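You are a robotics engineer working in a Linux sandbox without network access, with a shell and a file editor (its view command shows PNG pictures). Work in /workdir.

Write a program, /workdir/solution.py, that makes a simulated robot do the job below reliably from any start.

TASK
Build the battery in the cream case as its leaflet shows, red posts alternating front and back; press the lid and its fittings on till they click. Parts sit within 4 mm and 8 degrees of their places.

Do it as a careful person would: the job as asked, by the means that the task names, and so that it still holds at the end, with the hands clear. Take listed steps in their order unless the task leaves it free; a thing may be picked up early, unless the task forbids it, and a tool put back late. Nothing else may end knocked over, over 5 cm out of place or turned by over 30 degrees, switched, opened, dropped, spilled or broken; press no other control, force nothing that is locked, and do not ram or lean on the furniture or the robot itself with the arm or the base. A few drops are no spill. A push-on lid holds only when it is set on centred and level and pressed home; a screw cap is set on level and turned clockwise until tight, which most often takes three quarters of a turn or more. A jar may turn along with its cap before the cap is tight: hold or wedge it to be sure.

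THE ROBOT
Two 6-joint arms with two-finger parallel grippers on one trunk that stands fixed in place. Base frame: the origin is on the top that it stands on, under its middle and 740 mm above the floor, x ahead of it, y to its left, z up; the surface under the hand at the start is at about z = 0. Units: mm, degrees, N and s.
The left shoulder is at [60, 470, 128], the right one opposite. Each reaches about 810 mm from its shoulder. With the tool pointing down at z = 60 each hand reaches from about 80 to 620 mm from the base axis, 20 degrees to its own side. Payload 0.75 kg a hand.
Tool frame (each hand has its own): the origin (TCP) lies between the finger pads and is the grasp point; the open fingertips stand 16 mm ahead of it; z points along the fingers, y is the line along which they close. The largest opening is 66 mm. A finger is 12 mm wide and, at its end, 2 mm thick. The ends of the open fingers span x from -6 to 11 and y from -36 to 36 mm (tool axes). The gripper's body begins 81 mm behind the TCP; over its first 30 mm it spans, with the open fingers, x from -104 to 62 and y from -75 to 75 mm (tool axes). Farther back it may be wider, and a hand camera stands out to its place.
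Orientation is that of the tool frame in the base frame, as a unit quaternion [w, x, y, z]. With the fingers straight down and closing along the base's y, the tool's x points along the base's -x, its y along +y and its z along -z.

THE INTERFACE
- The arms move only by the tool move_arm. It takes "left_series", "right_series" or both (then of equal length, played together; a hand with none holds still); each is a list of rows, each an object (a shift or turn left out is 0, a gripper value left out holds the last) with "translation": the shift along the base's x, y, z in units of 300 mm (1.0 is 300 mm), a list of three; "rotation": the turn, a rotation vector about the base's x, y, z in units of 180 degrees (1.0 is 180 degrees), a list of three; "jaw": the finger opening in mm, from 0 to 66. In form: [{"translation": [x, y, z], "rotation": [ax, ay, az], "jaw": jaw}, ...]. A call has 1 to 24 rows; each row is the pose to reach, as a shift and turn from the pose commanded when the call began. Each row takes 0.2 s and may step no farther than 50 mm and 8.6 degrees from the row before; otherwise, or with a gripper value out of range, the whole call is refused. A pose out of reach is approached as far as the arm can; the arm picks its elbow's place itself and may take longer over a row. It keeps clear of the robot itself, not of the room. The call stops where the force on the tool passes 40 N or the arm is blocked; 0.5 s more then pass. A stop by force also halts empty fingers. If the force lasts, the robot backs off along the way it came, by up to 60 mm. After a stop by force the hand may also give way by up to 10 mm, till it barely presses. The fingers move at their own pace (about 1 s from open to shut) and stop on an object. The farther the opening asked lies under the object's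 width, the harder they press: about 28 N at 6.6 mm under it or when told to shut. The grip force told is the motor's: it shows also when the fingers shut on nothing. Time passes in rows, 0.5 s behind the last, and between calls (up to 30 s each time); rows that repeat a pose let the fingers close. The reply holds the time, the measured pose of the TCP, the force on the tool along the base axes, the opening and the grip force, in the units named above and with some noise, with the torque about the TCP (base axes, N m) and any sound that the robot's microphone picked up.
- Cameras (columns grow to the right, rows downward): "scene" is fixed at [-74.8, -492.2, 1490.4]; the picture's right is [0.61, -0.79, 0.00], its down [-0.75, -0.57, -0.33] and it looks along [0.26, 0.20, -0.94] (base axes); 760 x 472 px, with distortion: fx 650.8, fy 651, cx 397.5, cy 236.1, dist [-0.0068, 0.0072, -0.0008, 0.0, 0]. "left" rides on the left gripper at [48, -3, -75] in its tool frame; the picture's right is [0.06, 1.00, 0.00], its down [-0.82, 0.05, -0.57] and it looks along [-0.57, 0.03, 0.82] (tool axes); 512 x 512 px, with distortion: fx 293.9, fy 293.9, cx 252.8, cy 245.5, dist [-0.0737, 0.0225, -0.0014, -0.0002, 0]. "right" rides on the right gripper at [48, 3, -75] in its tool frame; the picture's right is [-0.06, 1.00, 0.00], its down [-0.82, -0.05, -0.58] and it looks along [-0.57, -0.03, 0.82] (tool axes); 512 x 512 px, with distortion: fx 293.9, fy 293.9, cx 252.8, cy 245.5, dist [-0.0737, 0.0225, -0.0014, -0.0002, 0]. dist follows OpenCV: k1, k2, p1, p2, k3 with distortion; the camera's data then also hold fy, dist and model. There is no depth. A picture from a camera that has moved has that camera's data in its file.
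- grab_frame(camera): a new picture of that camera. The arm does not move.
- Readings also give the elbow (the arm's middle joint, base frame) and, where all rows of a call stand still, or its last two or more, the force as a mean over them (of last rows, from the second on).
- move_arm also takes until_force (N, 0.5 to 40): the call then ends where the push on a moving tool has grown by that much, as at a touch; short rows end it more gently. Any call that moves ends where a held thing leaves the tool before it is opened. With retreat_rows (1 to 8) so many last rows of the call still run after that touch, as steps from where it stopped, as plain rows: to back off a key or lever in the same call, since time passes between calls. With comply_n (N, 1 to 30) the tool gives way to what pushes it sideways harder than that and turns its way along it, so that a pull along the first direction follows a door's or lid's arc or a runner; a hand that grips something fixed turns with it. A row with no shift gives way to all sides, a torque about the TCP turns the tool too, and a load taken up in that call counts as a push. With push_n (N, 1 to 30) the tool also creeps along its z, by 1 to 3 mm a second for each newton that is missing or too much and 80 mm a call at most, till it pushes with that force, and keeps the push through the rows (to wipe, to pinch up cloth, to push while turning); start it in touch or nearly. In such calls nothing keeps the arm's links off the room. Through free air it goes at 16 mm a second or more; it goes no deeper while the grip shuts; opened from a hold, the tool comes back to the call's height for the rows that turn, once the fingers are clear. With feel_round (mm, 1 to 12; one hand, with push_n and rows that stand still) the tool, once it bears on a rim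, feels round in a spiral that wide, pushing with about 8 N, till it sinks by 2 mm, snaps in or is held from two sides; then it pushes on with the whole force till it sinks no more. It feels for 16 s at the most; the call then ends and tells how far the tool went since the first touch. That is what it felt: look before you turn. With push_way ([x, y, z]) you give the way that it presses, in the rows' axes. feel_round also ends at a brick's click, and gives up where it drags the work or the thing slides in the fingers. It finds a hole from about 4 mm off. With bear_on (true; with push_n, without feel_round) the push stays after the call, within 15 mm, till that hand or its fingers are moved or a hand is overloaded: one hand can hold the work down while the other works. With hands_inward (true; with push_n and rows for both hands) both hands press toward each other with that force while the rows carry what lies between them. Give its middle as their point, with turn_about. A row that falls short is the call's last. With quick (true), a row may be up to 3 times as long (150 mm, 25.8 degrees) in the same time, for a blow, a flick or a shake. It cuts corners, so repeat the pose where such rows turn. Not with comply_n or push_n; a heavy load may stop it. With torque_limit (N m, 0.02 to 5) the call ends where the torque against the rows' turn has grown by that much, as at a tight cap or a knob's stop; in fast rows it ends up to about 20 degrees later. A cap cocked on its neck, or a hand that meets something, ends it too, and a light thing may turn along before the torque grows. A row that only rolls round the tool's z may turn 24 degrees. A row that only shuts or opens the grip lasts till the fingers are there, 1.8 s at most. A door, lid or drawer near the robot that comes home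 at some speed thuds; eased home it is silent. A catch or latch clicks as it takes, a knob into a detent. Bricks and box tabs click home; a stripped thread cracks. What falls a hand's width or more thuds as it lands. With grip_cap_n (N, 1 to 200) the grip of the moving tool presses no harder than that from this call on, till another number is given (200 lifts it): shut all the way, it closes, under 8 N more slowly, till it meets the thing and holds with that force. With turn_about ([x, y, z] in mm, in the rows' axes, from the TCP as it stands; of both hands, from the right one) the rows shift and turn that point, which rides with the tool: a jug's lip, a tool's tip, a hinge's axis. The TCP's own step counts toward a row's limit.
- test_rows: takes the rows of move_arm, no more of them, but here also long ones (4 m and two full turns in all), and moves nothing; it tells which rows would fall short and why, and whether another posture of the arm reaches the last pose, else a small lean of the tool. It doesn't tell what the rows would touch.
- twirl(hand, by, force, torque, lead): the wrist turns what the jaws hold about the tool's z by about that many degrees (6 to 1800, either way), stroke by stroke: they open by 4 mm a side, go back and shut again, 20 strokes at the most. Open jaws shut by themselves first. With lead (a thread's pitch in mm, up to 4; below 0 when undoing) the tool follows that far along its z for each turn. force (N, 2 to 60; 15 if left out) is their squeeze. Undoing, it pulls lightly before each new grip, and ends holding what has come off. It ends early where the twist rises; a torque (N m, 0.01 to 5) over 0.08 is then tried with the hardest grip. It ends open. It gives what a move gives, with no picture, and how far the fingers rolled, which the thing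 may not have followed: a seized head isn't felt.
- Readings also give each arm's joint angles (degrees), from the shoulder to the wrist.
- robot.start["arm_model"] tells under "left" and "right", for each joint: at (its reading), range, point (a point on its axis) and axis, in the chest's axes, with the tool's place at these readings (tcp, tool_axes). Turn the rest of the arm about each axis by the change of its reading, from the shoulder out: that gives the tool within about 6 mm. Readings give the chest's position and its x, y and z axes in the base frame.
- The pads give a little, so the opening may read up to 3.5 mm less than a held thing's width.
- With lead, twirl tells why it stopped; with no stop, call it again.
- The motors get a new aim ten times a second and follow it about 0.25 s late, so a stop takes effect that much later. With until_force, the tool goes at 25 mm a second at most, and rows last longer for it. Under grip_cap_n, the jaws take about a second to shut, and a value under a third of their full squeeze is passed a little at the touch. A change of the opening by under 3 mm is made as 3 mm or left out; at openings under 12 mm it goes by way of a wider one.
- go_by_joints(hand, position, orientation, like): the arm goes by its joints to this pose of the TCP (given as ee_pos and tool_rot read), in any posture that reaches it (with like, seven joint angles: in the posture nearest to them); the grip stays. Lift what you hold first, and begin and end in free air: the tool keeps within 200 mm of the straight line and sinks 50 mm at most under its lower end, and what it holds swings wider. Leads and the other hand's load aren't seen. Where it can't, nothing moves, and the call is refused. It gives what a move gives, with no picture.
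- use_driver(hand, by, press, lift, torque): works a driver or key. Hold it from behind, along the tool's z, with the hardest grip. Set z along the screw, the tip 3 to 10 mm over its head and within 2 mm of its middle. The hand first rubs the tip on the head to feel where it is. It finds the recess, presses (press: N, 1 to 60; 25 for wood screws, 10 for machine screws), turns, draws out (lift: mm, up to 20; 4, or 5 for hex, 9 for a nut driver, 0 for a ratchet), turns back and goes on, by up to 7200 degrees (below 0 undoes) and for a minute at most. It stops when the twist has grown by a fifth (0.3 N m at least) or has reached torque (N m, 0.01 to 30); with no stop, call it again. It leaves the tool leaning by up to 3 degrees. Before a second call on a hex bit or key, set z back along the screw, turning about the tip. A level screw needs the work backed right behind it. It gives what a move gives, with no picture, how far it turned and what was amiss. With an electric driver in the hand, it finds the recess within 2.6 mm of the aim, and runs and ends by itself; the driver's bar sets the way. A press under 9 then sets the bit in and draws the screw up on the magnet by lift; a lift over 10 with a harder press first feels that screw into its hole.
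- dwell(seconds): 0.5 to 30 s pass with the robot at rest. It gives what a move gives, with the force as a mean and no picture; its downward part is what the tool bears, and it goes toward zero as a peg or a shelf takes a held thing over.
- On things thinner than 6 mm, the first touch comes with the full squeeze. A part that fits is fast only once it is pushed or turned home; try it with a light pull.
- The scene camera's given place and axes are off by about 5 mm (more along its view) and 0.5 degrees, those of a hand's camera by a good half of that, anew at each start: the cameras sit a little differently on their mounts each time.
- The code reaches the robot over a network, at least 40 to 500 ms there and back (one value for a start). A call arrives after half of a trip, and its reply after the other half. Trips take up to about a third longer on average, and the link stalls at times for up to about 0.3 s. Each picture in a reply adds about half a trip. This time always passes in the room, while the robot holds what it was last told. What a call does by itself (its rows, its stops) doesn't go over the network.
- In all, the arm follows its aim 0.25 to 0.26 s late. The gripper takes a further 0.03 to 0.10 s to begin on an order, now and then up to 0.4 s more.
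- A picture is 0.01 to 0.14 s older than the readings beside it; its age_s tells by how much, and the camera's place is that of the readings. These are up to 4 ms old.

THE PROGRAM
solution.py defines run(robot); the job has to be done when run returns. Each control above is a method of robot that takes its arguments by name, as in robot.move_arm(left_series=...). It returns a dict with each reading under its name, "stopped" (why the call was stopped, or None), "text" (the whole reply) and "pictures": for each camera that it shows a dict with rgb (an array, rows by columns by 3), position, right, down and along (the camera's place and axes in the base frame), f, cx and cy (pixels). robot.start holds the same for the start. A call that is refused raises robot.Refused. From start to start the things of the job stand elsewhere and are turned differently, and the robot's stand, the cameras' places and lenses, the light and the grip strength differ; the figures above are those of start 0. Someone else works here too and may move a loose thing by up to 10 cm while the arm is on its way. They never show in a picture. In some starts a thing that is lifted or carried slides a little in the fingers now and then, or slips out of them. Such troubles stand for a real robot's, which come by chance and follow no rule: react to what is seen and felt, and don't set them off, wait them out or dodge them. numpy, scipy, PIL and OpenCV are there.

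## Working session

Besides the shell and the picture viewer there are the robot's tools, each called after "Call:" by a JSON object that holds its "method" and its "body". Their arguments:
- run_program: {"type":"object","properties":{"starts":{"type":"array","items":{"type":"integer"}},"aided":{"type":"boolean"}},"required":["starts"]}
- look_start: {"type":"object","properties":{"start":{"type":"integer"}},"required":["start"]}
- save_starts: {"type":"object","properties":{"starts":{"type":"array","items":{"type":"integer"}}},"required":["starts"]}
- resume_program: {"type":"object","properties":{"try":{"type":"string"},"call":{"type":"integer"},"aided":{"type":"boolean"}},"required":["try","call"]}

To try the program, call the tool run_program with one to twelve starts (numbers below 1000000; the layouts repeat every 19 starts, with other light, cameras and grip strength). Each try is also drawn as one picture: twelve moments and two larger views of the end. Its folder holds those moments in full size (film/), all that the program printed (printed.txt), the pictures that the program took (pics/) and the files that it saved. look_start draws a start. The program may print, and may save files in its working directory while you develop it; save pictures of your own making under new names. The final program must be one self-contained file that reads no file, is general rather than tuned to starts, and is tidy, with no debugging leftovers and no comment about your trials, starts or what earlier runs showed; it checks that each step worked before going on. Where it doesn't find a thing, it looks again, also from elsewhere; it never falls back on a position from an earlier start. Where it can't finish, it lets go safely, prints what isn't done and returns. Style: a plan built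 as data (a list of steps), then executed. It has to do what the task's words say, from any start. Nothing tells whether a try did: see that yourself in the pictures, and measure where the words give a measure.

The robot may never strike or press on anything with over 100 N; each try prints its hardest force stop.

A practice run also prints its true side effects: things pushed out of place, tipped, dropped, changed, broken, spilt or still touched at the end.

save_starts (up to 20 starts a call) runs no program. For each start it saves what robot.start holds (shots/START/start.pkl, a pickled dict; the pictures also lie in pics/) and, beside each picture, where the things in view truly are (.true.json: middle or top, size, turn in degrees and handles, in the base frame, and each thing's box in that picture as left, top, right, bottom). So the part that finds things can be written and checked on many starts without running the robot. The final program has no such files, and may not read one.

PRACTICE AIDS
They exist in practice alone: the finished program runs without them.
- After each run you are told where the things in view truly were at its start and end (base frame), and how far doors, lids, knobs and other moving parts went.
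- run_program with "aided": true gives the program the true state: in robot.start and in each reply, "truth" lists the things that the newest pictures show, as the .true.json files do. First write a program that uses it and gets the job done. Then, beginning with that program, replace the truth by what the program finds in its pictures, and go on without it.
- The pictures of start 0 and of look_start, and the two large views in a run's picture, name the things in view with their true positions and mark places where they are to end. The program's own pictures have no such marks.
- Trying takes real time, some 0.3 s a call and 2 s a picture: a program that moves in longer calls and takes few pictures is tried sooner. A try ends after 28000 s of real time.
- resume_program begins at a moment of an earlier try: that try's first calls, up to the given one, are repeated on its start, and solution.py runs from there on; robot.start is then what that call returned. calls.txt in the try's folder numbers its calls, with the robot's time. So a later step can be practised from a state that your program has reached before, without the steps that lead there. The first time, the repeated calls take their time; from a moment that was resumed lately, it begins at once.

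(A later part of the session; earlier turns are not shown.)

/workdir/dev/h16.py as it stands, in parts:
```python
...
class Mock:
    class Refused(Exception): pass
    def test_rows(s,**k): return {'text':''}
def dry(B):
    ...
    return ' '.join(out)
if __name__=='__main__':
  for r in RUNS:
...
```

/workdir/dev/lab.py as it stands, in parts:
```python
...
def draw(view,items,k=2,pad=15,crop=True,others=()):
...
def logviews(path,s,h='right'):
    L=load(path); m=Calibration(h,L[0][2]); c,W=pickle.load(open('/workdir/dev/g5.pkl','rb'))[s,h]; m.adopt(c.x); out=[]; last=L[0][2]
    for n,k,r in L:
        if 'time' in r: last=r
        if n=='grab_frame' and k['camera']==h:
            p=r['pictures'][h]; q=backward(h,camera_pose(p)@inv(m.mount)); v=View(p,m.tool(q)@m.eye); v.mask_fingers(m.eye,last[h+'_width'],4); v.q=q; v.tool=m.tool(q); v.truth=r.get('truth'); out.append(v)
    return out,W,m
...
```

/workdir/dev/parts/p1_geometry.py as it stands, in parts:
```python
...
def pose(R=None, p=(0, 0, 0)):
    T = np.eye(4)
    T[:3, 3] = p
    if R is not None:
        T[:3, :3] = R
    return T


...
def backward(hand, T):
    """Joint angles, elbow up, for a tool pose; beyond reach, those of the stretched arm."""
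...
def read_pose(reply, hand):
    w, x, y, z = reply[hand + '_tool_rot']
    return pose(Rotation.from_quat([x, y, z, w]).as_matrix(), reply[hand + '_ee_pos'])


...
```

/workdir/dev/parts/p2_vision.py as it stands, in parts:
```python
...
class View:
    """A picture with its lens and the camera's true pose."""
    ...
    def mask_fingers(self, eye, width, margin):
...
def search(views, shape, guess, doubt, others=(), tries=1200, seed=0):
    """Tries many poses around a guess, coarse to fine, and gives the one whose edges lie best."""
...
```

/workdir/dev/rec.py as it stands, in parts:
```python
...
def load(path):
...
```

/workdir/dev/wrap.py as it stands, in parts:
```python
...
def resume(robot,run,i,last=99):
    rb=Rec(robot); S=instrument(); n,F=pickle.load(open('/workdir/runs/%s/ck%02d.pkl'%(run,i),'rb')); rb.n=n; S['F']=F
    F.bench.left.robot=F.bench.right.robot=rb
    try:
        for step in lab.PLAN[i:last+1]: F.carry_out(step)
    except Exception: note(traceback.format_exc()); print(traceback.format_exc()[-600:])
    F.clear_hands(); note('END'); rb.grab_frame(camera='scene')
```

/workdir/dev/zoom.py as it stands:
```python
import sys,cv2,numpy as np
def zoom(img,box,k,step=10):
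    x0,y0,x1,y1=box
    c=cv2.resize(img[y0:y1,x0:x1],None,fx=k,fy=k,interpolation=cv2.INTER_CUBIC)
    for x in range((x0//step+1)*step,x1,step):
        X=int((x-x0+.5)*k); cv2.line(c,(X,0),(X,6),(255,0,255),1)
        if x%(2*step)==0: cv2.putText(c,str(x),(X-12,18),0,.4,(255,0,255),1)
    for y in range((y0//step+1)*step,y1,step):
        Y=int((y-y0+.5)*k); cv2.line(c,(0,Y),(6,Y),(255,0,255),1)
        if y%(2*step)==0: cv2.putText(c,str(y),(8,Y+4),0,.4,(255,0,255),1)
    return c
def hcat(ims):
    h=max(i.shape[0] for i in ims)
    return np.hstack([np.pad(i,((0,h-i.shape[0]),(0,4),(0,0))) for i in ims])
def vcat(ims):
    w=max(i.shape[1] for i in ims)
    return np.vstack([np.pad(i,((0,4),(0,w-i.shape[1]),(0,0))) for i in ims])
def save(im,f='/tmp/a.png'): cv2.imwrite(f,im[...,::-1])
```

```bash
cd /workdir; du -sh runs/018*; for s in 14 0; do echo == $s; cut -c1-200 runs/018_start$s/notes.txt | grep -v sighting | head -90; done; grep sighting runs/018_start14/notes.txt | cut -c1-150
```

```text
146M	runs/018_start0
131M	runs/018_start1
63M	runs/018_start14
222M	runs/018_start3
== 14
 100  179 END cpu 19
== 0
 126  191 label 1.2615959579944611
 126  191    find lid 0.58 0.81 2388 [ 429.03 -178.95   -0.04    0.09    0.13  -83.94]
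 126  191    find pack 0.71 0.64 1099 [126.37  16.83   0.57   0.32  -0.43   6.63]
 126  191    find pack 0.73 0.62 1085 [176.63 143.32   0.09  -0.    -0.64   3.53]
 126  191    find pack 0.68 0.74 1000 [ 115.81 -142.05   -0.22    0.26   -0.08 -128.23]
 126  191    find pack 0.67 0.59 1055 [378.2  169.69   2.38  -0.79  -0.36 165.14]
 126  191    find pack 0.57 0.58 1061 [469.47   0.78   0.03  -0.19   0.02 -14.98]
 126  191    find pack 0.48 0.61 1049 [465.43 126.1    1.14  -0.95   0.82 -78.36]
 126  191    find strip 0.65 0.65 745 [ 207.56 -549.14   -1.07   -0.18   -0.54  146.41]
 126  191    find strip 0.71 0.64 724 [ 236.97 -337.53   -0.79    0.14    0.03   81.24]
 126  191    find eye 0.67 0.64 323 [ 350.72 -323.42   -0.1     0.08   -0.02   -0.  ]
 126  191    find red cap 0.76 0.69 415 [ 400.92 -423.19   -0.23   -0.07   -0.42   -0.  ]
 126  191    find black cap 0.61 0.75 442 [ 418.14 -626.91   -0.85   -0.02    0.07   -0.  ]
 126  191    find link 0.76 0.8 765 [ 320.8  -560.02    0.24    0.12   -0.13  159.04]
 126  191    find link 0.72 0.73 707 [ 309.23 -432.81   -0.16    0.     -0.03  145.44]
 126  191    find link 0.75 0.78 737 [ 221.51 -622.02   -0.56   -0.14   -0.19   17.09]
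 126  191    find link 0.74 0.79 765 [ 414.62 -350.2    -0.29   -0.     -0.04   63.96]
 126  191    find link 0.57 0.78 563 [  87.95 -214.72   -0.71   -0.16   -0.19   26.79]
 126  191    find pillar 0.77 0.7 501 [ 526.92 -446.2     0.33   -0.08    0.2     0.  ]
 126  191    find pillar 0.71 0.71 426 [ 236.58 -432.84    0.04    0.06   -0.17   -0.  ]
 126  191 STEP 0 pack in cell 1 cpu 20
 127  191   direct [ 115.81 -142.05   -0.22    0.26   -0.08 -128.23] 0.0 180
 129  204 confirm pack 0.68 175 [ 0.82 -0.75 -0.51 -0.25 -0.42 -0.12]
 131  206 confirm pack 0.7 352 [-0.13  0.18  0.16  0.22  0.   -0.1 ]
 134  209 confirm pack 0.71 172 [-0.07 -0.08  0.29 -0.05  0.11  0.07]
 139  218   base 0.91 147 [-0.06 -0.15  0.17  0.    0.01 -0.01]
 141  220   base 0.90 118 [-0.09 -0.05 -0.1  -0.   -0.01 -0.02]
 141  220   see 0.75 [ 0.57 -0.04 10.34 -0.35 -0.04 -0.11]
 143  223   base 0.88 100 [-0.17  0.08  0.06  0.   -0.    0.01]
 143  223   see 0.72 [ 1.63 -2.1   2.66 -1.06 -0.5   0.08]
 145  226   base 0.90 113 [ 0.32 -0.18  0.13  0.    0.01  0.  ]
 145  226   see 0.72 [-0.75 -0.14  5.46 -1.26 -0.1  -0.26]
 147  227   base 0.89 118 [-0.2  -0.06 -0.08  0.   -0.01 -0.01]
 147  227   see 0.75 [ 0.52  0.22  5.37 -1.01  0.04 -0.01]
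 149  230   base 0.88 103 [ 0.21  0.12 -0.14 -0.   -0.    0.  ]
 149  230   see 0.72 [ 2.19 -1.26  5.69 -1.69 -0.81  0.12]
 151  232   base 0.90 112 [-0.15  0.26  0.04 -0.01 -0.   -0.03]
 151  232   see 0.74 [-0.55  0.16  4.02 -1.26 -0.39 -0.18]
 152  234   sunk 6.1 [-4.2, -2.6, -5.7]
 154  236   lowered 0.74 [ 1.68 -1.4  -0.06 -0.02 -0.68 -0.29] [0.1, -0.3, 2.8] None
 158  242   base 0.91 184 [-0.62 -0.92  0.31  0.02 -0.   -0.11]
 158  242   inspect 0.38 129 [ 0.51 -0.21 11.86 -0.03  0.22  0.01]
 160  244   base 0.93 208 [ 0.    0.44 -0.   -0.01  0.02  0.07]
 160  244   inspect 0.47 220 [ 0.57 -0.41  5.    0.04  0.33 -0.07]
 160  244 TROUBLE pack in cell 1 the pack does not sit home 244.5
2941  244 TROUBLE pack in cell 1 no pack can be gripped where it lies 244.5
5722  244 TROUBLE pack in cell 1 no pack can be gripped where it lies 244.5
8503  244 TROUBLE pack in cell 1 no pack can be gripped where it lies 244.5
11284  244 TROUBLE pack in cell 1 no pack can be gripped where it lies 244.5
14065  244 TROUBLE pack in cell 1 no pack can be gripped where it lies 244.5
14067 10109 END cpu 4247
   6    8   sighting 0.88 [0.]
   8   10   sighting 0.92 [ 190. 4500.]
  10   13   sighting 0.9 [ 4658. 23965.     2.]
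  14   22   sighting 0.9 [ 1121. 17834.  1865.     0.]
  16   24   sighting 0.91 [   53. 18122.  5055.     1.    73.]
  18   29   sighting 0.84 [  168. 23786.  5259.    10.     9.    10.]
  20   34   sighting 0.9 [11249. 48868.     1.     0.     1.     1.     1.]
  22   39   sighting 0.83 [11303. 48854.     0.     1.     2.     2.     1.     1.]
  24   44   sighting 0.92 [11303. 48877.     0.     1.     2.     1.     1.     1. 11436.]
  26   46   sighting 0.91 [11310. 48949.     0.     2.     2.     1.     2.     1. 11376.     4.]
  28   48   sighting 0.89 [11312. 48941.     0.     2.     2.     1.     2.     1. 11372.     4. 14029.]
  32   56   sighting 0.88 [0.]
  34   58   sighting 0.92 [ 238. 4262.]
  36   61   sighting 0.9 [ 4694. 24144.     2.]
  38   65   sighting 0.84 [ 8047. 40971.     0.     0.]
  40   69   sighting 0.9 [    4. 18903.  5414.     0.    85.]
  42   72   sighting 0.92 [    9. 18814.  5765.     1.     4.    20.]
  44   77   sighting 0.85 [    5. 17944.  5493.    89.    21.    64.  6613.]
  46   82   sighting 0.9 [ 5317. 33623.   416.   349.     0.   172.  6942.  1302.]
  50   87   sighting 0.88 [0.]
  52   89   sighting 0.92 [ 156. 4532.]
  54   92   sighting 0.9 [ 4845. 24600.     2.]
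  58  100   sighting 0.9 [ 1104. 17917.  1804.     0.]
  60  103   sighting 0.91 [   40. 18178.  4876.     1.   119.]
  62  108   sighting 0.86 [  174. 24037.  5102.     8.    10.     8.]
  64  113   sighting 0.9 [11110. 48691.     1.     0.     1.     1.     0.]
  66  118   sighting 0.85 [11204. 48755.     0.     1.     2.     2.     0.     1.]
  68  122   sighting 0.91 [11204. 48778.     0.     1.     2.     2.     0.     1. 11444.]
  70  124   sighting 0.91 [11192. 48750.     0.     2.     3.     1.     1.     1. 11422.     6.]
  72  127   sighting 0.89 [11195. 48741.     0.     2.     3.     1.     1.     1. 11417.     6. 14022.]
  76  134   sighting 0.87 [0.]
  78  136   sighting 0.92 [ 129. 4804.]
  80  139   sighting 0.9 [ 5042. 24574.     2.]
  84  148   sighting 0.9 [ 1063. 17029.  2210.     0.]
  86  150   sighting 0.91 [   55. 18044.  5234.     1.    95.]
  88  155   sighting 0.85 [  179. 23790.  5463.     7.     8.     6.]
  90  160   sighting 0.9 [11649. 49240.     1.     1.     1.     1.     1.]
  92  165   sighting 0.85 [11633. 49153.     0.     1.     2.     1.     1.     1.]
  94  170   sighting 0.91 [11633. 49173.     0.     1.     2.     1.     1.     1. 11397.]
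  96  172   sighting 0.91 [11670. 49219.     0.     2.     2.     1.     2.     1. 11439.     3.]
  98  174   sighting 0.88 [11672. 49211.     0.     2.     2.     1.     2.     1. 11434.     3. 13846.]
```

```bash
cd /workdir; ls -l --time-style=full-iso runs/018_start*/{notes.txt,film.png,ck00.pkl} | cut -c30-; for s in 1; do echo == $s; cut -c1-170 runs/018_start$s/notes.txt | grep -v "sighting\|find" | head -120; done
```

```text
829 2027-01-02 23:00:43.789498947 +0000 runs/018_start0/ck00.pkl
986 1970-01-01 00:00:00.000000000 +0000 runs/018_start0/film.png
983 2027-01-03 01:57:13.598297169 +0000 runs/018_start0/notes.txt
718 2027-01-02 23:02:15.796461249 +0000 runs/018_start1/ck00.pkl
134 1970-01-01 00:00:00.000000000 +0000 runs/018_start1/film.png
568 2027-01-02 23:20:00.156512132 +0000 runs/018_start1/notes.txt
932 1970-01-01 00:00:00.000000000 +0000 runs/018_start14/film.png
771 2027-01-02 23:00:31.710019728 +0000 runs/018_start14/notes.txt
175 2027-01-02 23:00:43.380845499 +0000 runs/018_start3/ck00.pkl
772 1970-01-01 00:00:00.000000000 +0000 runs/018_start3/film.png
134 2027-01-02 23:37:09.928561362 +0000 runs/018_start3/notes.txt
== 1
 159  273 label -0.4622684760093689
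 159  273 STEP 0 pack in cell 1 cpu 45
 160  273   direct [128.36 -44.33   0.09  -0.13  -0.18 -66.1 ] 0.3 170
 162  290 confirm pack 0.7 174 [-0.41 -0.66 -1.03  0.08  0.07 -0.6 ]
 164  292 confirm pack 0.68 347 [-0.26  0.01  0.57  0.01  0.12  0.06]
 169  299 confirm pack 0.62 172 [-0.48 -0.1  -0.17  0.02  0.09  0.46]
 174  306   base 0.87 88 [ 0.08 -0.57 -0.    0.01 -0.    0.01]
 176  309   base 0.73 98 [-0.2   0.05 -0.04 -0.   -0.01 -0.02]
 176  309   see 0.66 [-0.94 -1.8   6.16 -0.29 -0.29  0.49]
 178  311   base 0.78 95 [ 0.13 -0.03  0.1   0.    0.01  0.02]
 178  311   see 0.66 [-2.14 -1.11  7.57 -0.29  0.07  0.16]
 180  314   base 0.80 94 [ 0.04 -0.04  0.02  0.   -0.   -0.01]
 180  314   see 0.63 [-1.86  0.95  8.49 -0.31  0.22 -0.22]
 182  316   base 0.72 96 [-0.14 -0.03 -0.08  0.   -0.02  0.02]
 182  316   see 0.61 [-0.46 -0.19  3.29  0.18  0.27 -0.19]
 183  318   sunk 4.1 [1.1, 1.6, -0.5]
 185  321   lowered 0.66 [ 0.81 -0.36 -0.07 -0.05 -0.56 -0.46] [0.3, 1.2, 0.8] None
 189  327   base 0.90 165 [-0.37 -0.12  0.02 -0.   -0.01 -0.12]
 189  327   inspect 0.51 78 [-0.01 -0.28 -0.06  0.15  0.    0.19]
 189  327 STEP 1 pack in cell 3 cpu 46
 197  327   relay pack [  63.27   80.33   -0.43   -0.17    0.14 -119.31] left 52 160 [ 200.  -56.    0.   -0.   -0. -120.]
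 200  341 confirm pack 0.52 117 [ 0.94 -2.9  -0.91 -2.19 -0.14  0.95]
 202  343 confirm pack 0.56 243 [-0.55 -0.47 -0.31 -0.38  0.3   0.06]
 209  352 confirm pack 0.55 164 [ 0.34  0.67 -0.17  0.56 -0.36 -0.14]
 220  368 confirm pack 0.52 139 [ 1.47 -0.17 -0.24 -0.25 -0.73 -0.57]
 611  368   relay pack [ 95.82 187.71  -0.4    0.28   0.21 -83.27] left 23 160 [104. -88.   0.   0.   0. -60.]
 613  558 confirm pack 0.56 113 [-2.83  0.25 -0.77  0.4   1.92 -0.12]
 615  560 confirm pack 0.51 256 [ 3.44 -0.8   0.39 -1.01 -2.25 -0.24]
 620  566 confirm pack 0.68 118 [ 0.29  0.78 -0.24  0.34 -0.23  0.  ]
 631  582 confirm pack 0.51 120 [-0.57 -1.71  0.36 -0.59  0.01 -0.08]
1822  582   relay pack [475.91  57.9   -2.25  -0.2    0.48 175.49] right 23 140 [ 408. -456.    0.    0.    0.    0.]
1825 1156 confirm pack 0.6 163 [ 3.24 -3.28  1.69 -0.05 -0.34  0.15]
1827 1158 confirm pack 0.59 285 [-0.01 -0.71  0.12 -0.45 -0.01  0.07]
1836 1172 confirm pack 0.7 121 [-0.43  0.74  0.77  0.22  0.16  0.05]
1840 1180 TROUBLE pack in cell 3 the right hand is stuck 1180.5
1843 1189 TROUBLE pack in cell 3 the right hand is stuck 1189.3
1846 1195 TROUBLE pack in cell 3 the right hand is stuck 1195.1
1849 1201 TROUBLE pack in cell 3 the right hand is stuck 1201.4
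1852 1209 TROUBLE pack in cell 3 the right hand is stuck 1208.7
1855 1214 TROUBLE pack in cell 3 the right hand is stuck 1214.2
1862 1227 END cpu 199
```

```bash
cd /workdir; cut -c1-150 runs/018_start3/notes.txt | grep -v "sighting\|find\|base 0.[6-9]" | head -190
```

```text
 124  177 label -1.1362216823101041
 124  177 STEP 0 pack in cell 1 cpu 25
 125  177   direct [187.78 -26.17   0.21   0.12  -0.02 163.63] 0.4 170
 127  196 confirm pack 0.71 174 [ 0.37  0.9   0.67  0.5  -0.1   0.08]
 129  197 confirm pack 0.7 347 [-0.08 -0.09 -0.33 -0.05 -0.03 -0.08]
 137  208 confirm pack 0.69 172 [-0.18 -0.01 -0.01  0.03 -0.   -0.  ]
 144  219   see 0.71 [-1.29  1.51  9.58  0.72  0.04  0.09]
 146  222   see 0.66 [ 1.69 -3.23  1.03  0.55 -1.11  0.02]
 148  224   see 0.69 [-1.72 -0.87  6.03  0.04  1.16  0.62]
 150  226   see 0.68 [-0.74 -0.77  6.3  -0.31  0.93 -0.51]
 152  228   see 0.64 [-0.52 -0.45  6.28 -0.23  0.87 -0.2 ]
 154  229   see 0.68 [-0.53 -0.46  6.31 -0.22  0.86 -0.16]
 155  231   sunk 2.8 [-1.8, -3.4, -3.3]
 156  232   sunk 7.0 [-0.6, -0.5, -1.5]
 158  234   lowered 0.70 [ 0.21  1.05  0.8   0.6  -0.3   0.26] [-0.6, 0.1, -0.1] None
 162  240   inspect 0.64 78 [-0.25  0.46  0.23 -0.16 -0.09  0.16]
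 162  240 STEP 1 pack in cell 3 cpu 26
 163  240   direct [363.66 -54.02   0.04   0.11   0.52 178.25] 0.3 180
 165  244 confirm pack 0.72 176 [-0.05 -0.54 -0.07 -0.09 -0.05 -0.01]
 167  246 confirm pack 0.73 348 [ 0.04  0.1  -0.32 -0.1   0.    0.11]
 177  260 confirm pack 0.71 171 [ 0.19  0.2   0.4   0.14 -0.01 -0.05]
 184  270   see 0.66 [ 0.09 -0.42  9.08  0.13 -0.03  0.16]
 186  273   see 0.64 [-0.84  0.1   5.24  0.12 -0.54 -0.07]
 188  275   see 0.64 [-0.84  0.2   6.02  0.2   0.92 -0.46]
 190  277   see 0.64 [-0.84  0.26  6.06  0.27  0.9   0.08]
 191  278   sunk 7.9 [-4.2, -6.7, -7.0]
 193  281   lowered 0.65 [ 0.36  0.82 -0.33 -0.05 -0.38 -0.3 ] [0.1, 0.2, 1.6] None
 197  287   inspect 0.61 67 [-0.35  0.43 -0.09 -0.2  -0.18  0.11]
 197  287 STEP 2 pack in cell 5 cpu 27
 200  287   relay pack [437.13  62.48  -0.14  -0.13   0.03  15.7 ] left 23 170 [168.  -8.   0.   0.   0. 120.]
 203  298 confirm pack 0.53 168 [ 1.78  1.31 -1.21  0.52 -0.87 -0.14]
 205  300 confirm pack 0.55 298 [-0.44  0.48  0.62  0.22  0.2   0.21]
 215  312 confirm pack 0.7 141 [-0.81 -0.7  -0.21 -0.12  0.52  0.2 ]
 226  329 confirm pack 0.57 132 [ 0.07  0.39  0.29  0.17  0.03 -0.25]
 348  329   relay pack [330.65 125.53   7.71  -0.32   0.02 -89.27] left 52 170 [152. -88.   0.   0.   0.  90.]
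 350  387 confirm pack 0.65 174 [ 0.41 -0.73 -1.5  -0.61 -0.89  0.06]
 352  388 confirm pack 0.64 348 [-0.44  0.27  0.53  0.15  0.29 -0.05]
 358  396 confirm pack 0.61 173 [-0.32  0.15  0.19  0.15  0.33  0.2 ]
 370  416 confirm pack 0.69 173 [-0.26  0.26 -0.63  0.29 -0.15 -0.22]
1253  416   relay pack [153.28 -88.33  -0.79   0.24  -0.1   89.71] left 52 160 [184. -88.   0.   0.   0. 120.]
1255  807 confirm pack 0.7 149 [-0.75  0.06  0.7  -0.09  0.84 -0.07]
1257  808 confirm pack 0.6 314 [ 0.41 -0.22  0.19 -0.14 -0.44  0.49]
1263  816 confirm pack 0.64 172 [ 0.24  0.12  0.07  0.03 -0.28 -0.  ]
1274  830 confirm pack 0.64 144 [ 1.39  0.16 -0.39  0.8  -0.79 -0.16]
3461  830   relay lid [ 436.57 -115.2    -0.64    0.11    0.08  -90.49] right 26 180 [ -40. -216.    0.    0.    0.  150.]
3464 1746 confirm lid 0.84 333 [ 0.2  -0.49  0.5  -0.08 -0.16 -0.12]
3466 1748 confirm lid 0.83 576 [ 0.02 -0.12  0.21 -0.06 -0.06  0.02]
3476 1761 confirm lid 0.8 233 [-0.23 -0.01  0.04 -0.02  0.06 -0.  ]
3489 1789 confirm lid 0.87 337 [-0.02 -0.45 -0.09  0.08 -0.11 -0.01]
3489 1789 TROUBLE pack in cell 5 no pack can be gripped where it lies 1788.8
3490 1789   direct [168.65  -8.69   0.54   0.22   0.46 119.92] 0.3 180
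3494 1805 confirm pack 0.72 173 [-0.18 -0.06 -0.26 -0.27 -0.08  0.15]
3496 1807 confirm pack 0.72 345 [ 0.02 -0.26  0.26 -0.17  0.04 -0.18]
3505 1817 confirm pack 0.69 171 [ 0.45  0.24 -0.13  0.11 -0.3   0.08]
3513 1832   see 0.69 [-0.21  0.7   7.43  0.17  0.06 -0.03]
3515 1834   see 0.69 [-0.08 -0.21  3.43 -0.29 -0.55  0.  ]
3516 1836   sunk 7.2 [-0.9, -1.6, -3.0]
3518 1838   lowered 0.70 [ 0.05 -0.69  0.34 -0.18 -0.01  0.17] [1.0, 2.9, 9.3] None
3522 1844   inspect 0.61 64 [-0.38 -0.18  0.35 -0.01 -0.14  0.42]
3522 1844 STEP 3 pack in cell 2 cpu 371
3526 1844   direct [183.58 -88.12   0.07   0.99   0.65 119.69] 0.0 180
3528 1847 confirm pack 0.71 175 [-0.11 -1.3   0.94 -1.03  0.34  0.44]
3530 1849 confirm pack 0.7 349 [ 0.02  0.03 -0.39  0.08 -0.04 -0.06]
3535 1855 confirm pack 0.72 172 [ 0.1   0.48  0.    0.12  0.   -0.03]
3542 1864   see 0.73 [-0.13  0.2   7.24  0.13 -0.06  0.16]
3544 1866   see 0.70 [ 0.26 -0.52  3.08  0.21  0.62  0.16]
3545 1868   sunk 7.2 [-5.9, -9.7, -8.1]
3547 1870   lowered 0.68 [ 0.57 -0.37  0.09 -0.13 -0.    0.  ] [1.8, 2.1, 3.9] None
3551 1875   inspect 0.57 66 [ 0.06 -0.03  0.1   0.12  0.16  0.22]
3551 1875 STEP 4 pack in cell 4 cpu 372
3554 1875   relay pack [552.39 131.87  -2.78   0.09  -0.18  82.06] left 23 160 [136. -56.   0.   0.   0. -60.]
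3557 1887 confirm pack 0.65 146 [-0.43  1.6   1.9   0.56  1.17 -0.53]
3559 1889 confirm pack 0.57 277 [ 0.11  0.33  0.37  0.34 -0.09 -0.08]
3568 1900 confirm pack 0.63 131 [ 1.68 -1.59 -0.38 -0.61 -0.99  0.29]
3579 1918 confirm pack 0.61 117 [ 0.58  2.36 -0.87  0.91  0.07 -0.06]
3686 1918   relay pack [435.66 228.69  -3.16   0.12   0.45 -12.22] left 23 170 [392.  -8.   0.   0.   0.  30.]
3688 1969 confirm pack 0.59 119 [-0.51  0.14  1.41 -0.09 -0.08 -0.09]
3690 1971 confirm pack 0.64 249 [ 0.38  0.66  1.06  0.35 -0.26  0.06]
3694 1975 confirm pack 0.62 135 [ 0.35  0.04 -0.06  0.13 -0.2  -0.18]
3705 1990 confirm pack 0.64 157 [-0.74  0.94 -0.03  0.14  0.37 -0.24]
3706 1990   direct [138.11 -57.05  -0.27   0.42  -0.49 -59.86] 0.2 180
3709 1999 confirm pack 0.71 180 [-0.39  0.07  0.5  -0.77  0.41 -0.16]
3711 2000 confirm pack 0.71 352 [ 0.01 -0.05  0.19 -0.01 -0.01  0.03]
3715 2004 confirm pack 0.74 172 [-0.14 -0.12  0.29  0.02 -0.06 -0.14]
3722 2016   see 0.69 [-0.79  0.71  6.68  0.02  0.1   0.08]
3724 2018   see 0.72 [ 0.1   0.87  5.02 -0.21  0.25  0.14]
3726 2021   see 0.69 [ 0.07  0.47  4.47 -0.27  0.35  0.13]
3727 2022   sunk 5.4 [-0.4, -0.2, -2.0]
3729 2025   lowered 0.71 [-1.02  1.56  0.22  0.51  0.78  0.43] [0.3, 0.4, 0.3] None
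3733 2030   inspect 0.69 78 [ 0.04  0.43  0.51 -0.13 -0.03 -0.12]
3733 2030 STEP 5 pack in cell 6 cpu 390
3734 2030   direct [391.81  -7.55  -1.27  -0.02   0.49  29.81] 1.2 160
3736 2035 confirm pack 0.64 118 [-1.8  -2.41 -0.86 -1.62  1.    1.16]
3738 2037 confirm pack 0.65 266 [-0.1  -0.27  0.33 -0.09 -0.04 -0.24]
3747 2049 confirm pack 0.59 174 [-0.01 -0.47  0.61 -0.22  0.04  0.05]
3755 2067   see 0.69 [ 1.02  0.77  8.36  0.06 -0.37 -0.28]
3757 2069   see 0.68 [1.21 0.95 4.92 0.42 0.36 0.17]
3759 2071   see 0.67 [ 4.67 -3.99  6.56 -0.99 -1.3  -0.03]
3761 2073   see 0.67 [21.26  0.39 15.38 -0.69 -2.84 -0.12]
3763 2077   base 0.43 37 [ 1.64  2.68  0.01 -0.    0.   -2.08]
3763 2077   see 0.51 [-13.68  17.54 -44.84   2.66   5.46  -3.7 ]
3765 2080   base 0.52 21 [ -2.96 -13.41   0.     0.02  -0.    -5.35]
3765 2080   see 0.59 [-10.93  27.52 -41.02   4.97   1.86  -4.67]
3767 2082   base 0.30 76 [ 7.83  7.69 -0.   -0.01  0.01 -2.17]
3767 2082   see 0.63 [ -0.48  37.4  -42.     8.07  -2.88  -5.55]
3769 2085 TROUBLE pack in cell 6 the pack slipped out of the fingers 2085.2
3771 2088   anchor jump [-0.75 -0.41 -0.12  0.12 -0.25 -0.12] 2088.4
3785 2106 stock: lost case 0.26959169516477816 572
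3785 2106 TROUBLE pack in cell 6 no pack can be gripped where it lies 2106.0
3785 2106 TROUBLE pack in cell 6 no pack can be gripped where it lies 2106.0
3785 2106 TROUBLE pack in cell 6 no pack can be gripped where it lies 2106.0
3785 2106 TROUBLE pack in cell 6 no pack can be gripped where it lies 2106.0
3785 2106 TROUBLE pack in cell 6 no pack can be gripped where it lies 2106.0
3787 2127 END cpu 409
```

```bash
cd /workdir/dev
python3 - <<'E'
from lab import *
import collections,re
for s in (0,1,3):
    L=load('../runs/018_start%d/log.pkl'%s); c=collections.Counter()
    for n,k,r in L:
        if n=='test_rows': c[list(k)[0][:4]+' '+re.sub(r'-?\d+\.?\d*','N',r['text'])[:330]]+=1
    for t,m in c.most_common(6): print(s,m,t)
    print([ (i,r) for i,(n,k,r) in enumerate(L) if n=='test_rows'][5])
E
```

```text
0 10955 left every row is in reach
0 2071 righ every row is in reach
0 440 left left hand would fall short: row N, N, N, N, N, N, N, N (row N: joint N at its end (N is at the shoulder); short by N mm and N degrees; another posture of the arm reaches the last pose)
0 265 righ right hand would fall short: row N, N, N, N, N, N, N, N, N, N (row N: joint N at its end (N is at the shoulder); short by N mm and N degrees; another posture of the arm reaches the last pose)
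0 155 righ right hand would fall short: row N, N, N, N, N, N (row N: joint N at its end (N is at the shoulder); short by N mm and N degrees; another posture of the arm reaches the last pose)
0 20 left left hand would fall short: row N, N, N, N, N, N, N (row N: joint N at its end (N is at the shoulder); short by N mm and N degrees; another posture of the arm reaches the last pose)
(165, {'stopped': None, 'text': 'every row is in reach', 'every row is in reach': '', 'truth': [{'name': 'empty battery case', 'centre': [275.0, -175.0, 46.0], 'size': [171.0, 82.0, 92.0], 'yaw': 134.0, 'tilt': 0, 'foot_top_z': [0.0, 92.0]}, {'name': 'plate pack', 'centre': [135.0, 11.0, 52.0], 'size': [23.0, 74.0, 104.0], 'yaw': 5.0, 'tilt': 0, 'foot_top_z': [0.0, 104.0]}, {'name': 'plate pack', 'centre': [324.0, -224.0, 57.0], 'size': [23.0, 74.0, 104.0], 'yaw': 134.0, 'tilt': 0, 'foot_top_z': [5.0, 109.0]}, {'name': 'plate pack', 'centre': [478.0, 116.0, 52.0], 'size': [23.0, 74.0, 104.0], 'yaw': -80.0, 'tilt': 0, 'foot_top_z': [0.0, 104.0]}, {'name': 'plate pack', 'centre': [389.0, 160.0, 52.0], 'size': [23.0, 74.0, 104.0], 'yaw': 165.0, 'tilt': 0, 'foot_top_z': [0.0, 104.0]}, {'name': 'plate pack', 'centre': [188.0, 138.0, 52.0], 'size': [23.0, 74.0, 104.0], 'yaw': 1.0, 'tilt': 0, 'foot_top_z': [0.0, 104.0]}, {'name': 'plate pack', 'centre': [480.0, -10.0, 52.0], 'size': [23.0, 74.0, 104.0], 'yaw': -16.0, 'tilt': 0, 'foot_top_z': [0.0, 104.0]}, {'name': 'cell link', 'centre': [95.0, -219.0, 5.0], 'size': [46.0, 17.0, 10.0], 'yaw': 26.0, 'tilt': 0, 'foot_top_z': [0.0, 10.0]}, {'name': 'cell link', 'centre': [418.0, -360.0, 5.0], 'size': [46.0, 17.0, 10.0], 'yaw': -117.0, 'tilt': 0, 'foot_top_z': [0.0, 10.0]}, {'name': 'cell link', 'centre': [312.0, -440.0, 5.0], 'size': [46.0, 17.0, 10.0], 'yaw':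 144.0, 'tilt': 0, 'foot_top_z': [0.0, 10.0]}, {'name': 'cell link', 'centre': [221.0, -627.0, 5.0], 'size': [46.0, 17.0, 10.0], 'yaw': -164.0, 'tilt': 0, 'foot_top_z': [0.0, 10.0]}, {'name': 'cell link', 'centre': [321.0, -568.0, 5.0], 'size': [46.0, 17.0, 10.0], 'yaw': -22.0, 'tilt': 0, 'foot_top_z': [0.0, 10.0]}, {'name': 'terminal pillar', 'centre': [529.0, -457.0, 20.0], 'size': [16.0, 16.0, 40.0], 'yaw': 108.0, 'tilt': 0, 'foot_top_z': [0.0, 40.0]}, {'name': 'terminal pillar', 'centre': [239.0, -439.0, 20.0], 'size': [16.0, 16.0, 40.0], 'yaw': 45.0, 'tilt': 0, 'foot_top_z': [0.0, 40.0]}, {'name': 'blue battery lid', 'centre': [436.0, -189.0, 20.0], 'size': [178.0, 89.0, 39.0], 'yaw': -85.0, 'tilt': 0, 'foot_top_z': [0.0, 39.0]}, {'name': 'yellow vent strip', 'centre': [241.0, -344.0, 10.0], 'size': [78.0, 18.0, 20.0], 'yaw': 80.0, 'tilt': 0, 'foot_top_z': [0.0, 20.0]}], 'pictures': {}})
1 290 righ right hand would fall short: row N, N, N, N, N, N, N, N, N, N, N, N (row N: the arm would meet the other arm; short by N mm and N degrees; no clear posture reaches the last pose from here)
1 269 left every row is in reach
1 258 righ right hand would fall short: row N, N, N, N, N, N, N, N, N, N, N, N (row N: the arm would meet the other arm; short by N mm and N degrees; no clear posture reaches the last pose from here; it does with the tool turned by [N, N, N] degrees about the base axes)
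1 201 righ right hand would fall short: row N, N, N, N, N, N, N, N, N, N, N (row N: the arm would meet the other arm; short by N mm and N degrees; no clear posture reaches the last pose from here; it does with the tool turned by [N, N, N] degrees about the base axes)
1 141 righ right hand would fall short: row N, N, N, N, N, N, N, N, N, N, N (row N: the arm would meet the other arm; short by N mm and N degrees; no clear posture reaches the last pose from here)
1 135 righ right hand would fall short: row N, N, N, N, N, N, N, N, N, N, N, N, N (row N: the arm would meet the other arm; short by N mm and N degrees; no clear posture reaches the last pose from here; it does with the tool turned by [N, N, N] degrees about the base axes)
(194, {'stopped': None, 'text': 'left hand would fall short: row 17 (row 17: the arm would meet the other arm; short by 27.0 mm and 255.0 degrees; another posture of the arm reaches the last pose)', 'left hand would fall short': 'row 17 (row 17: the arm would meet the other arm; short by 27.0 mm and 255.0 degrees; another posture of the arm reaches the last pose)', 'truth': [{'name': 'empty battery case', 'centre': [303.0, -92.0, 46.0], 'size': [171.0, 82.0, 92.0], 'yaw': -88.0, 'tilt': 0, 'foot_top_z': [0.0, 92.0]}, {'name': 'plate pack', 'centre': [269.0, 170.0, 60.0], 'size': [23.0, 74.0, 104.0], 'yaw': -87.0, 'tilt': 0, 'foot_top_z': [8.0, 112.0]}, {'name': 'plate pack', 'centre': [477.0, 60.0, 52.0], 'size': [23.0, 74.0, 104.0], 'yaw': 176.0, 'tilt': 0, 'foot_top_z': [0.0, 104.0]}, {'name': 'plate pack', 'centre': [299.0, -22.0, 57.0], 'size': [23.0, 74.0, 104.0], 'yaw': -88.0, 'tilt': 0, 'foot_top_z': [5.0, 109.0]}, {'name': 'plate pack', 'centre': [194.0, 285.0, 52.0], 'size': [23.0, 74.0, 104.0], 'yaw': 21.0, 'tilt': 0, 'foot_top_z': [0.0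, 104.0]}, {'name': 'plate pack', 'centre': [98.0, 188.0, 52.0], 'size': [23.0, 74.0, 104.0], 'yaw': -84.0, 'tilt': 0, 'foot_top_z': [0.0, 104.0]}, {'name': 'plate pack', 'centre': [66.0, 80.0, 52.0], 'size': [23.0, 74.0, 104.0], 'yaw': -119.0, 'tilt': 0, 'foot_top_z': [0.0, 104.0]}, {'name': 'cell link', 'centre': [539.0, -408.0, 5.0], 'size': [46.0, 17.0, 10.0], 'yaw': 94.0, 'tilt': 0, 'foot_top_z': [0.0, 10.0]}, {'name': 'cell link', 'centre': [235.0, -404.0, 5.0], 'size': [46.0, 17.0, 10.0], 'yaw': 83.0, 'tilt': 0, 'foot_top_z': [0.0, 10.0]}, {'name': 'cell link', 'centre': [338.0, -435.0, 5.0], 'size': [46.0, 17.0, 10.0], 'yaw': 134.0, 'tilt': 0, 'foot_top_z': [0.0, 10.0]}, {'name': 'cell link', 'centre': [333.0, -356.0, 5.0], 'size': [46.0, 17.0, 10.0], 'yaw': -28.0, 'tilt': 0, 'foot_top_z': [0.0, 10.0]}, {'name': 'terminal pillar', 'centre': [54.0, -198.0, 20.0], 'size': [16.0, 16.0, 40.0], 'yaw': -62.0, 'tilt': 0, 'foot_top_z': [0.0, 40.0]}, {'name': 'terminal pillar', 'centre': [281.0, -514.0, 20.0], 'size': [16.0, 16.0, 40.0], 'yaw': -72.0, 'tilt': 0, 'foot_top_z': [0.0, 40.0]}, {'name': 'blue battery lid', 'centre': [435.0, -103.0, 20.0], 'size': [178.0, 89.0, 39.0], 'yaw': -82.0, 'tilt': 0, 'foot_top_z': [0.0, 39.0]}, {'name': 'yellow vent strip', 'centre': [20.0, -282.0, 10.0], 'size': [78.0, 18.0, 20.0], 'yaw': -38.0, 'tilt': 0, 'foot_top_z': [0.0, 20.0]}, {'name': 'yellow vent strip', 'centre': [214.0, -227.0, 10.0], 'size': [78.0, 18.0, 20.0], 'yaw': 150.0, 'tilt': 0, 'foot_top_z': [0.0, 20.0]}], 'pictures': {}})
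3 874 left every row is in reach
3 544 righ right hand would fall short: row N, N, N, N, N, N, N, N, N, N, N (row N: the arm would meet the other arm; short by N mm and N degrees; no clear posture reaches the last pose from here; it does with the tool turned by [N, N, N] degrees about the base axes)
3 520 righ right hand would fall short: row N, N, N, N, N, N, N, N, N, N, N, N (row N: the arm would meet the other arm; short by N mm and N degrees; no clear posture reaches the last pose from here; it does with the tool turned by [N, N, N] degrees about the base axes)
3 360 righ right hand would fall short: row N, N, N, N, N, N, N, N, N, N (row N: the arm would meet the other arm; short by N mm and N degrees; no clear posture reaches the last pose from here; it does with the tool turned by [N, N, N] degrees about the base axes)
3 276 righ right hand would fall short: row N, N, N, N, N, N, N, N, N, N, N (row N: the arm would meet the other arm; short by N mm and N degrees; no clear posture reaches the last pose from here)
3 250 righ right hand would fall short: row N, N, N, N, N, N, N, N, N, N, N, N (row N: the arm would meet the other arm; short by N mm and N degrees; no clear posture reaches the last pose from here)
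(227, {'stopped': None, 'text': 'right hand would fall short: row 14, 15, 16, 17, 18, 19, 20, 21, 22, 23, 24 (row 14: the arm would meet the other arm; short by 12.0 mm and 2.0 degrees; no clear posture reaches the last pose from here)', 'right hand would fall short': 'row 14, 15, 16, 17, 18, 19, 20, 21, 22, 23, 24 (row 14: the arm would meet the other arm; short by 12.0 mm and 2.0 degrees; no clear posture reaches the last pose from here)', 'truth': [{'name': 'empty battery case', 'centre': [275.0, -93.0, 46.0], 'size': [171.0, 82.0, 92.0], 'yaw': -93.0, 'tilt': 0, 'foot_top_z': [0.0, 92.0]}, {'name': 'plate pack', 'centre': [165.0, -6.0, 52.0], 'size': [23.0, 74.0, 104.0], 'yaw': 121.0, 'tilt': 0, 'foot_top_z': [0.0, 104.0]}, {'name': 'plate pack', 'centre': [430.0, 234.0, 52.0], 'size': [23.0, 74.0, 104.0], 'yaw': -12.0, 'tilt': 0, 'foot_top_z': [0.0, 104.0]}, {'name': 'plate pack', 'centre': [279.0, -23.0, 57.0], 'size': [23.0, 74.0, 104.0], 'yaw': -93.0, 'tilt': 0, 'foot_top_z': [5.0, 109.0]}, {'name': 'plate pack', 'centre': [547.0, 139.0, 52.0], 'size': [23.0, 74.0, 104.0], 'yaw': 82.0, 'tilt': 0, 'foot_top_z': [0.0, 104.0]}, {'name': 'plate pack', 'centre': [326.0, 130.0, 60.0], 'size': [23.0, 74.0, 104.0], 'yaw': -89.0, 'tilt': 0, 'foot_top_z': [8.0, 112.0]}, {'name': 'plate pack', 'centre': [276.0, -79.0, 57.0], 'size': [23.0, 74.0, 104.0], 'yaw': -93.0, 'tilt': 0, 'foot_top_z': [5.0, 109.0]}, {'name': 'cell link', 'centre': [64.0, -68.0, 5.0], 'size': [46.0, 17.0, 10.0], 'yaw': -59.0, 'tilt': 0, 'foot_top_z': [0.0, 10.0]}, {'name': 'cell link', 'centre': [316.0, -238.0, 5.0], 'size': [46.0, 17.0, 10.0], 'yaw': 172.0, 'tilt': 0, 'foot_top_z': [0.0, 10.0]}, {'name': 'cell link', 'centre': [130.0, -254.0, 5.0], 'size': [46.0, 17.0, 10.0], 'yaw': -152.0, 'tilt': 0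, 'foot_top_z': [0.0, 10.0]}, {'name': 'cell link', 'centre': [75.0, -341.0, 5.0], 'size': [46.0, 17.0, 10.0], 'yaw': -97.0, 'tilt': 0, 'foot_top_z': [0.0, 10.0]}, {'name': 'cell link', 'centre': [352.0, -297.0, 5.0], 'size': [46.0, 17.0, 10.0], 'yaw': -95.0, 'tilt': 0, 'foot_top_z': [0.0, 10.0]}, {'name': 'terminal pillar', 'centre': [357.0, -501.0, 20.0], 'size': [16.0, 16.0, 40.0], 'yaw': 63.0, 'tilt': 0, 'foot_top_z': [0.0, 40.0]}, {'name': 'terminal pillar', 'centre': [250.0, -357.0, 20.0], 'size': [16.0, 16.0, 40.0], 'yaw': 167.0, 'tilt': 0, 'foot_top_z': [0.0, 40.0]}, {'name': 'blue battery lid', 'centre': [433.0, -110.0, 20.0], 'size': [178.0, 89.0, 39.0], 'yaw': -90.0, 'tilt': 0, 'foot_top_z': [0.0, 39.0]}, {'name': 'yellow vent strip', 'centre': [464.0, -412.0, 10.0], 'size': [78.0, 18.0, 20.0], 'yaw': -28.0, 'tilt': 0, 'foot_top_z': [0.0, 20.0]}], 'pictures': {}})
```

```bash
cd /workdir/dev; python3 - <<'E'
from lab import *
import collections,re
for s in (0,1,3):
    L=load('../runs/018_start%d/log.pkl'%s); c=collections.Counter(); ex={}
    for i,(n,k,r) in enumerate(L):
        if n=='test_rows':
            m=re.search(r'\(row \d+: ([^;]*);',r['text']); key=list(k)[0][:4]+' '+(m.group(1) if m else r['text'][:80]); c[key]+=1; ex.setdefault(key,i)
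    for t,m in c.most_common(9): print(s,m,t,ex[t])
    if s==0:
        print({h:[(j['range']) for j in L[0][2]['arm_model'][h]['joints']] if 'joints' in L[0][2]['arm_model'][h] else list(L[0][2]['arm_model'][h]) for h in ('right',)})
        for key,i in ex.items():
            if 'end' in key:
                h='left' if key.startswith('left') else 'right'; last=[r for n,k,r in L[:i] if 'time' in r][-1]; T0=read_pose(last,h)
                print(key,L[i][2]['text'][:120])
                for row in L[i][1][h+'_series'][::2]:
                    T=pose(Rotation.from_rotvec(np.array(row['rotation'])*np.pi).as_matrix()@T0[:3,:3],T0[:3,3]+300*np.array(row['translation'])); print('   ',np.degrees(backward(h,T)).round(0))
E
```

```text
0 10955 left every row is in reach 170
0 2071 righ every row is in reach 127
0 460 left joint 6 at its end (1 is at the shoulder) 274
0 420 righ joint 6 at its end (1 is at the shoulder) 163
{'right': ['at', 'range', 'point', 'axis', 'slides', 'tcp', 'tool_axes']}
righ joint 6 at its end (1 is at the shoulder) right hand would fall short: row 15, 16, 17, 18, 19, 20, 21, 22, 23, 24 (row 15: joint 6 at its end (1 is at the shoulde
    [33.  5. 85.  8. 97. 57.]
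    [40.  3. 87.  5. 95. 37.]
    [46.  2. 88.  3. 94. 22.]
    [53. -1. 91.  0. 92.  2.]
    [ 61.  -3.  93.  -2.  91. -18.]
    [ 66.  -5.  94.  -4.  90. -34.]
    [ 73.  -7.  97.  -6.  88. -54.]
    [ 80.  -9.  98.  -8.  87. -74.]
    [ 86. -10. 100. -10.  86. -89.]
    [  93.  -12.  102.  -12.   85. -110.]
    [  95.  -12.  113.  -13.   72. -113.]
    [  95.   -9.  121.  -14.   62. -111.]
left joint 6 at its end (1 is at the shoulder) left hand would fall short: row 17, 18, 19, 20, 21, 22, 23, 24 (row 17: joint 6 at its end (1 is at the shoulder); short
    [-19. -12.  92.   3. 104.   9.]
    [-25.  -9.  89.   3. 102.  24.]
    [-33.  -4.  85.   4. 100.  43.]
    [-39.  -0.  82.   5.  98.  58.]
    [-47.   4.  78.   6.  95.  78.]
    [-53.   8.  75.   6.  93.  93.]
    [-59.  11.  73.   6.  91. 107.]
    [-66.  16.  69.   6.  88. 127.]
    [-72.  19.  66.   6.  86. 142.]
    [-79.  24.  63.   6.  84. 162.]
    [-79.  31.  64.   6.  76. 162.]
    [-79.  37.  64.   6.  70. 161.]
1 1207 righ the arm would meet the other arm 221
1 269 left every row is in reach 190
1 101 left joint 6 at its end (1 is at the shoulder) 191
1 6 righ every row is in reach 160
1 5 righ joint 6 at its end (1 is at the shoulder) 229
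1 2 left the arm would meet the other arm 192
1 1 left joint 3, 5 at its end (1 is at the shoulder) 1598
3 2381 righ the arm would meet the other arm 227
3 874 left every row is in reach 198
3 29 left joint 6 at its end (1 is at the shoulder) 252
3 16 righ joint 6 at its end (1 is at the shoulder) 319
3 14 righ every row is in reach 125
```

```bash
cd /workdir/dev; python3 - <<'E'
from lab import *
L=load('../runs/018_start0/log.pkl')
print(L[0][2]['arm_model']['right']['range'])
for i in (163,274):
    last=[r for n,k,r in L[:i] if 'time' in r][-1]
    print(last['right_joint angles'],last['left_joint angles'],[(k,v) for k,v in last.items() if 'allow' in k]); print(L[i][2]['text'])
    h=list(L[i][1])[0]; print(np.array([r['rotation'] for r in L[i][1][h]])[::2]*180)
E
```

```text
[[-175.0, 175.0], [-104.0, 70.0], [0.0, 0.0], [2.0, 178.0], [-175.0, 175.0], [-105.0, 126.0], [-175.0, 175.0]]
[30.8, 5.8, 0.0, 83.3, 8.7, 97.4, 61.8] [17.2, -14.6, 0.0, 92.5, -2.3, 104.1, -4.0] [("right joints allow a turn about the tool's z of", [110.0, -230.0])]
right hand would fall short: row 15, 16, 17, 18, 19, 20, 21, 22, 23, 24 (row 15: joint 6 at its end (1 is at the shoulder); short by 6.0 mm and 100.0 degrees; another posture of the arm reaches the last pose)
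[[  -0.15   -0.25    6.92]
 [   1.54   -3.86   34.  ]
 [   2.58   -6.11   54.43]
 [   3.66   -8.48   81.82]
 [   4.29  -10.08  109.34]
 [   4.38  -10.69  130.06]
 [   3.79  -10.51  157.75]
 [  -1.91    8.27 -174.1 ]
 [   0.33    4.55 -153.63]
 [   3.37   -0.29 -126.31]
 [   4.01   -1.42 -118.57]
 [   3.74   -1.29 -117.81]]
[30.8, 5.8, 0.0, 83.3, 8.7, 97.4, 61.8] [17.2, -14.6, 0.0, 92.5, -2.3, 104.1, -4.0] [("right joints allow a turn about the tool's z of", [110.0, -230.0])]
left hand would fall short: row 17, 18, 19, 20, 21, 22, 23, 24 (row 17: joint 6 at its end (1 is at the shoulder); short by 6.0 mm and 40.0 degrees; another posture of the arm reaches the last pose)
[[   0.69    1.62   -7.04]
 [   0.84    1.23  -27.7 ]
 [   1.4     0.7   -55.25]
 [   2.1     0.27  -75.91]
 [   3.49   -0.34 -103.46]
 [   4.93   -0.85 -124.11]
 [   6.82   -1.42 -144.73]
 [  10.24   -2.28 -172.15]
 [ -11.9     2.61  166.43]
 [ -12.91    2.65  138.74]
 [ -12.9     2.67  138.35]
 [ -12.86    2.71  138.05]]
```

```bash
cd /workdir/dev; cat > f5.py <<'E'
from lab import *
L=load('/workdir/runs/'+sys.argv[1]+'/log.pkl'); a,b=int(sys.argv[2]),int(sys.argv[3]); h=sys.argv[4] if len(sys.argv)>4 else 'right'
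off=int(os.environ.get('OFF',0))
for i,(n,k,r) in enumerate(L):
    i+=off
    if a<=i<b and 'time' in r and h+'_ee_pos' in r:
        rows=k.get(h+'_series',[]); c=[t for t in r.get('truth',[]) if 'case' in t['name']]
        print(i,n[:4],len(rows),(np.array(rows[-1]['translation'])*300).round(1) if rows else '',r[h+'_ee_pos'],np.delete(r[h+'_joint angles'],2),r[h+'_wrist_force'],r[h+'_width'],r['stopped'] or '',r.get('heard',''),'OOR' if 'out of reach' in r['text'] else '',(c[0]['centre'][:2],c[0]['yaw']) if c else '')
E
cat > show.py <<'E'
"""show.py RUN call call ... : pictures with the believed parts drawn"""
from lab import *
from rec import load as _l
def views(run):
    L=load('/workdir/runs/'+run+'/log.pkl'); R=load('/workdir/runs/'+run+'/views.pkl') if 0 else []
    with open('/workdir/runs/'+run+'/views.pkl','rb') as f:
        while True:
            try: R.append(pickle.load(f))
            except Exception: break
    first=[i for i,(n,k,r) in enumerate(L) if n=='grab_frame' and k['camera']!='scene'][0]; off=R[0][0]-first; out={}
    for n,h,T,eye,w,m,parts in R:
        r=L[n-off][2]; p=r['pictures'][h]; v=View(p,T); v.mask_fingers(eye,w,m); v.hand=h; v.parts=parts; v.truth=r.get('truth'); v.eye=eye; v.picture=p; out[n]=v
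    return out
if __name__=='__main__':
    V=views(sys.argv[1]); ims=[]; k=float(os.environ.get('K',1)); plain=os.environ.get('PLAIN')
    for c in map(int,sys.argv[2:]):
        n=min(V,key=lambda n:abs(n-c)); v=V[n]
        items=[(KINDS[kd].shape,T) for kd,T,lost,on,held in v.parts if T is not None and not lost and np.linalg.norm(T[:3,3]-v.T[:3,3])<420]
        im=draw(v,items,k,crop=False) if items and not plain else cv2.resize(np.array(v.rgb),None,fx=k,fy=k)
        im=np.ascontiguousarray(im); cv2.putText(im,str(n),(5,20),0,.7,(255,0,0),2); ims.append(im)
    per=int(os.environ.get('PER',3)); save(vcat([hcat(ims[i:i+per]) for i in range(0,len(ims),per)]))
E
python3 f5.py 018_start3 3746 3772; python3 show.py 018_start3 3755 3757 3759 3761 3763 3765
```

```text
3746 move 5 [ 0.3  0.4 -3. ] [383.0, -6.4, 108.3] [  57.8   32.7   67.    -8.5   63.9 -151.4] [1.6, 1.7, 3.3] 66.0    ([275.0, -93.0], -93.0)
3748 move 2 [0. 0. 0.] [383.5, -6.6, 107.9] [  57.8   32.7   67.    -8.6   63.9 -151.1] [0.8, 2.5, 2.8] 51.4    ([275.0, -93.0], -93.0)
3749 move 7 [-29.8 -39.  166.9] [355.6, -40.5, 249.8] [  58.3   22.5   56.5   -7.4   84.5 -154.4] [1.8, 3.3, -9.3] 51.4    ([275.0, -93.0], -93.0)
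3751 move 24 [-37.7 -69.6  -3.9] [316.6, -110.9, 257.2] [52.3  5.5 79.2  4.9 79.5  1.6] [8.3, 10.6, 0.2] 51.4    ([275.0, -93.0], -93.0)
3752 move 21 [-46.3 -56.8 -12.2] [269.9, -169.7, 250.2] [ 47.2  -9.6  99.3  15.1  74.6 138.1] [7.1, 7.5, 0.0] 51.4    ([275.0, -93.0], -93.0)
3754 move 3 [  1.6   7.9 -45. ] [267.8, -165.9, 209.0] [ 53.   -1.9  96.3   5.   80.1 145.8] [-4.8, -7.1, -9.2] 51.4    ([275.0, -93.0], -93.0)
3756 move 1 [ 2.5 -0.9 -6.4] [268.6, -165.5, 204.1] [ 53.   -1.1  96.2   5.   80.3 145.2] [-5.2, -5.8, -8.0] 51.4    ([275.0, -93.0], -93.0)
3758 move 5 [-2.7 -6.6 -3.8] [270.4, -169.6, 201.0] [ 52.5  -2.9  99.    4.7  77.  144.8] [5.3, 6.1, -0.3] 51.4    ([275.0, -93.0], -93.0)
3760 move 5 [-3.4 -3.1  2.1] [267.3, -172.6, 200.4] [ 52.5  -3.6  99.9   4.8  77.  145. ] [6.1, 9.5, -0.7] 51.4    ([275.0, -93.0], -93.0)
3762 move 9 [-12.3 -19.3 -88.7] [257.2, -187.5, 124.5] [ 51.2  -1.  111.7   7.3  66.9 148.6] [6.7, 10.0, 5.2] 51.4    ([265.0, -111.0], -96.0)
3764 move 6 [-8.2 -1.7  9.4] [252.8, -193.1, 128.7] [ 46.5  -5.6 117.5  16.9  61.6 143.4] [9.0, 10.2, -1.0] 51.9    ([261.0, -115.0], -98.0)
3766 move 6 [-4.3  6.3  5.7] [250.6, -192.9, 130.0] [ 42.4  -7.6 121.6  26.6  58.3 140.7] [12.5, 7.4, -2.6] 51.8    ([260.0, -116.0], -98.0)
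3768 move 6 [-2.8  9.   8.6] [242.6, -176.9, 145.8] [ 42.4  -8.7 121.6  33.4  57.9 143.1] [0.9, -0.7, 0.3] 0.0 stopped in row 3 (right hand): the held thing left the tool; the commanded pose is now the measured one   ([254.0, -114.0], -102.0)
3770 move 4 [-8.9  3.8 46.9] [233.8, -173.8, 185.7] [ 43.3 -11.4 116.5  32.2  65.2 147.9] [1.0, 2.2, -5.4] 0.0    ([254.0, -114.0], -102.0)
3771 go_b 0  [233.1, -174.3, 185.7] [ 43.3 -11.4 116.5  32.2  65.5 147.7] [-1.2, -0.8, -2.5] 0.0    ([254.0, -114.0], -102.0)
```

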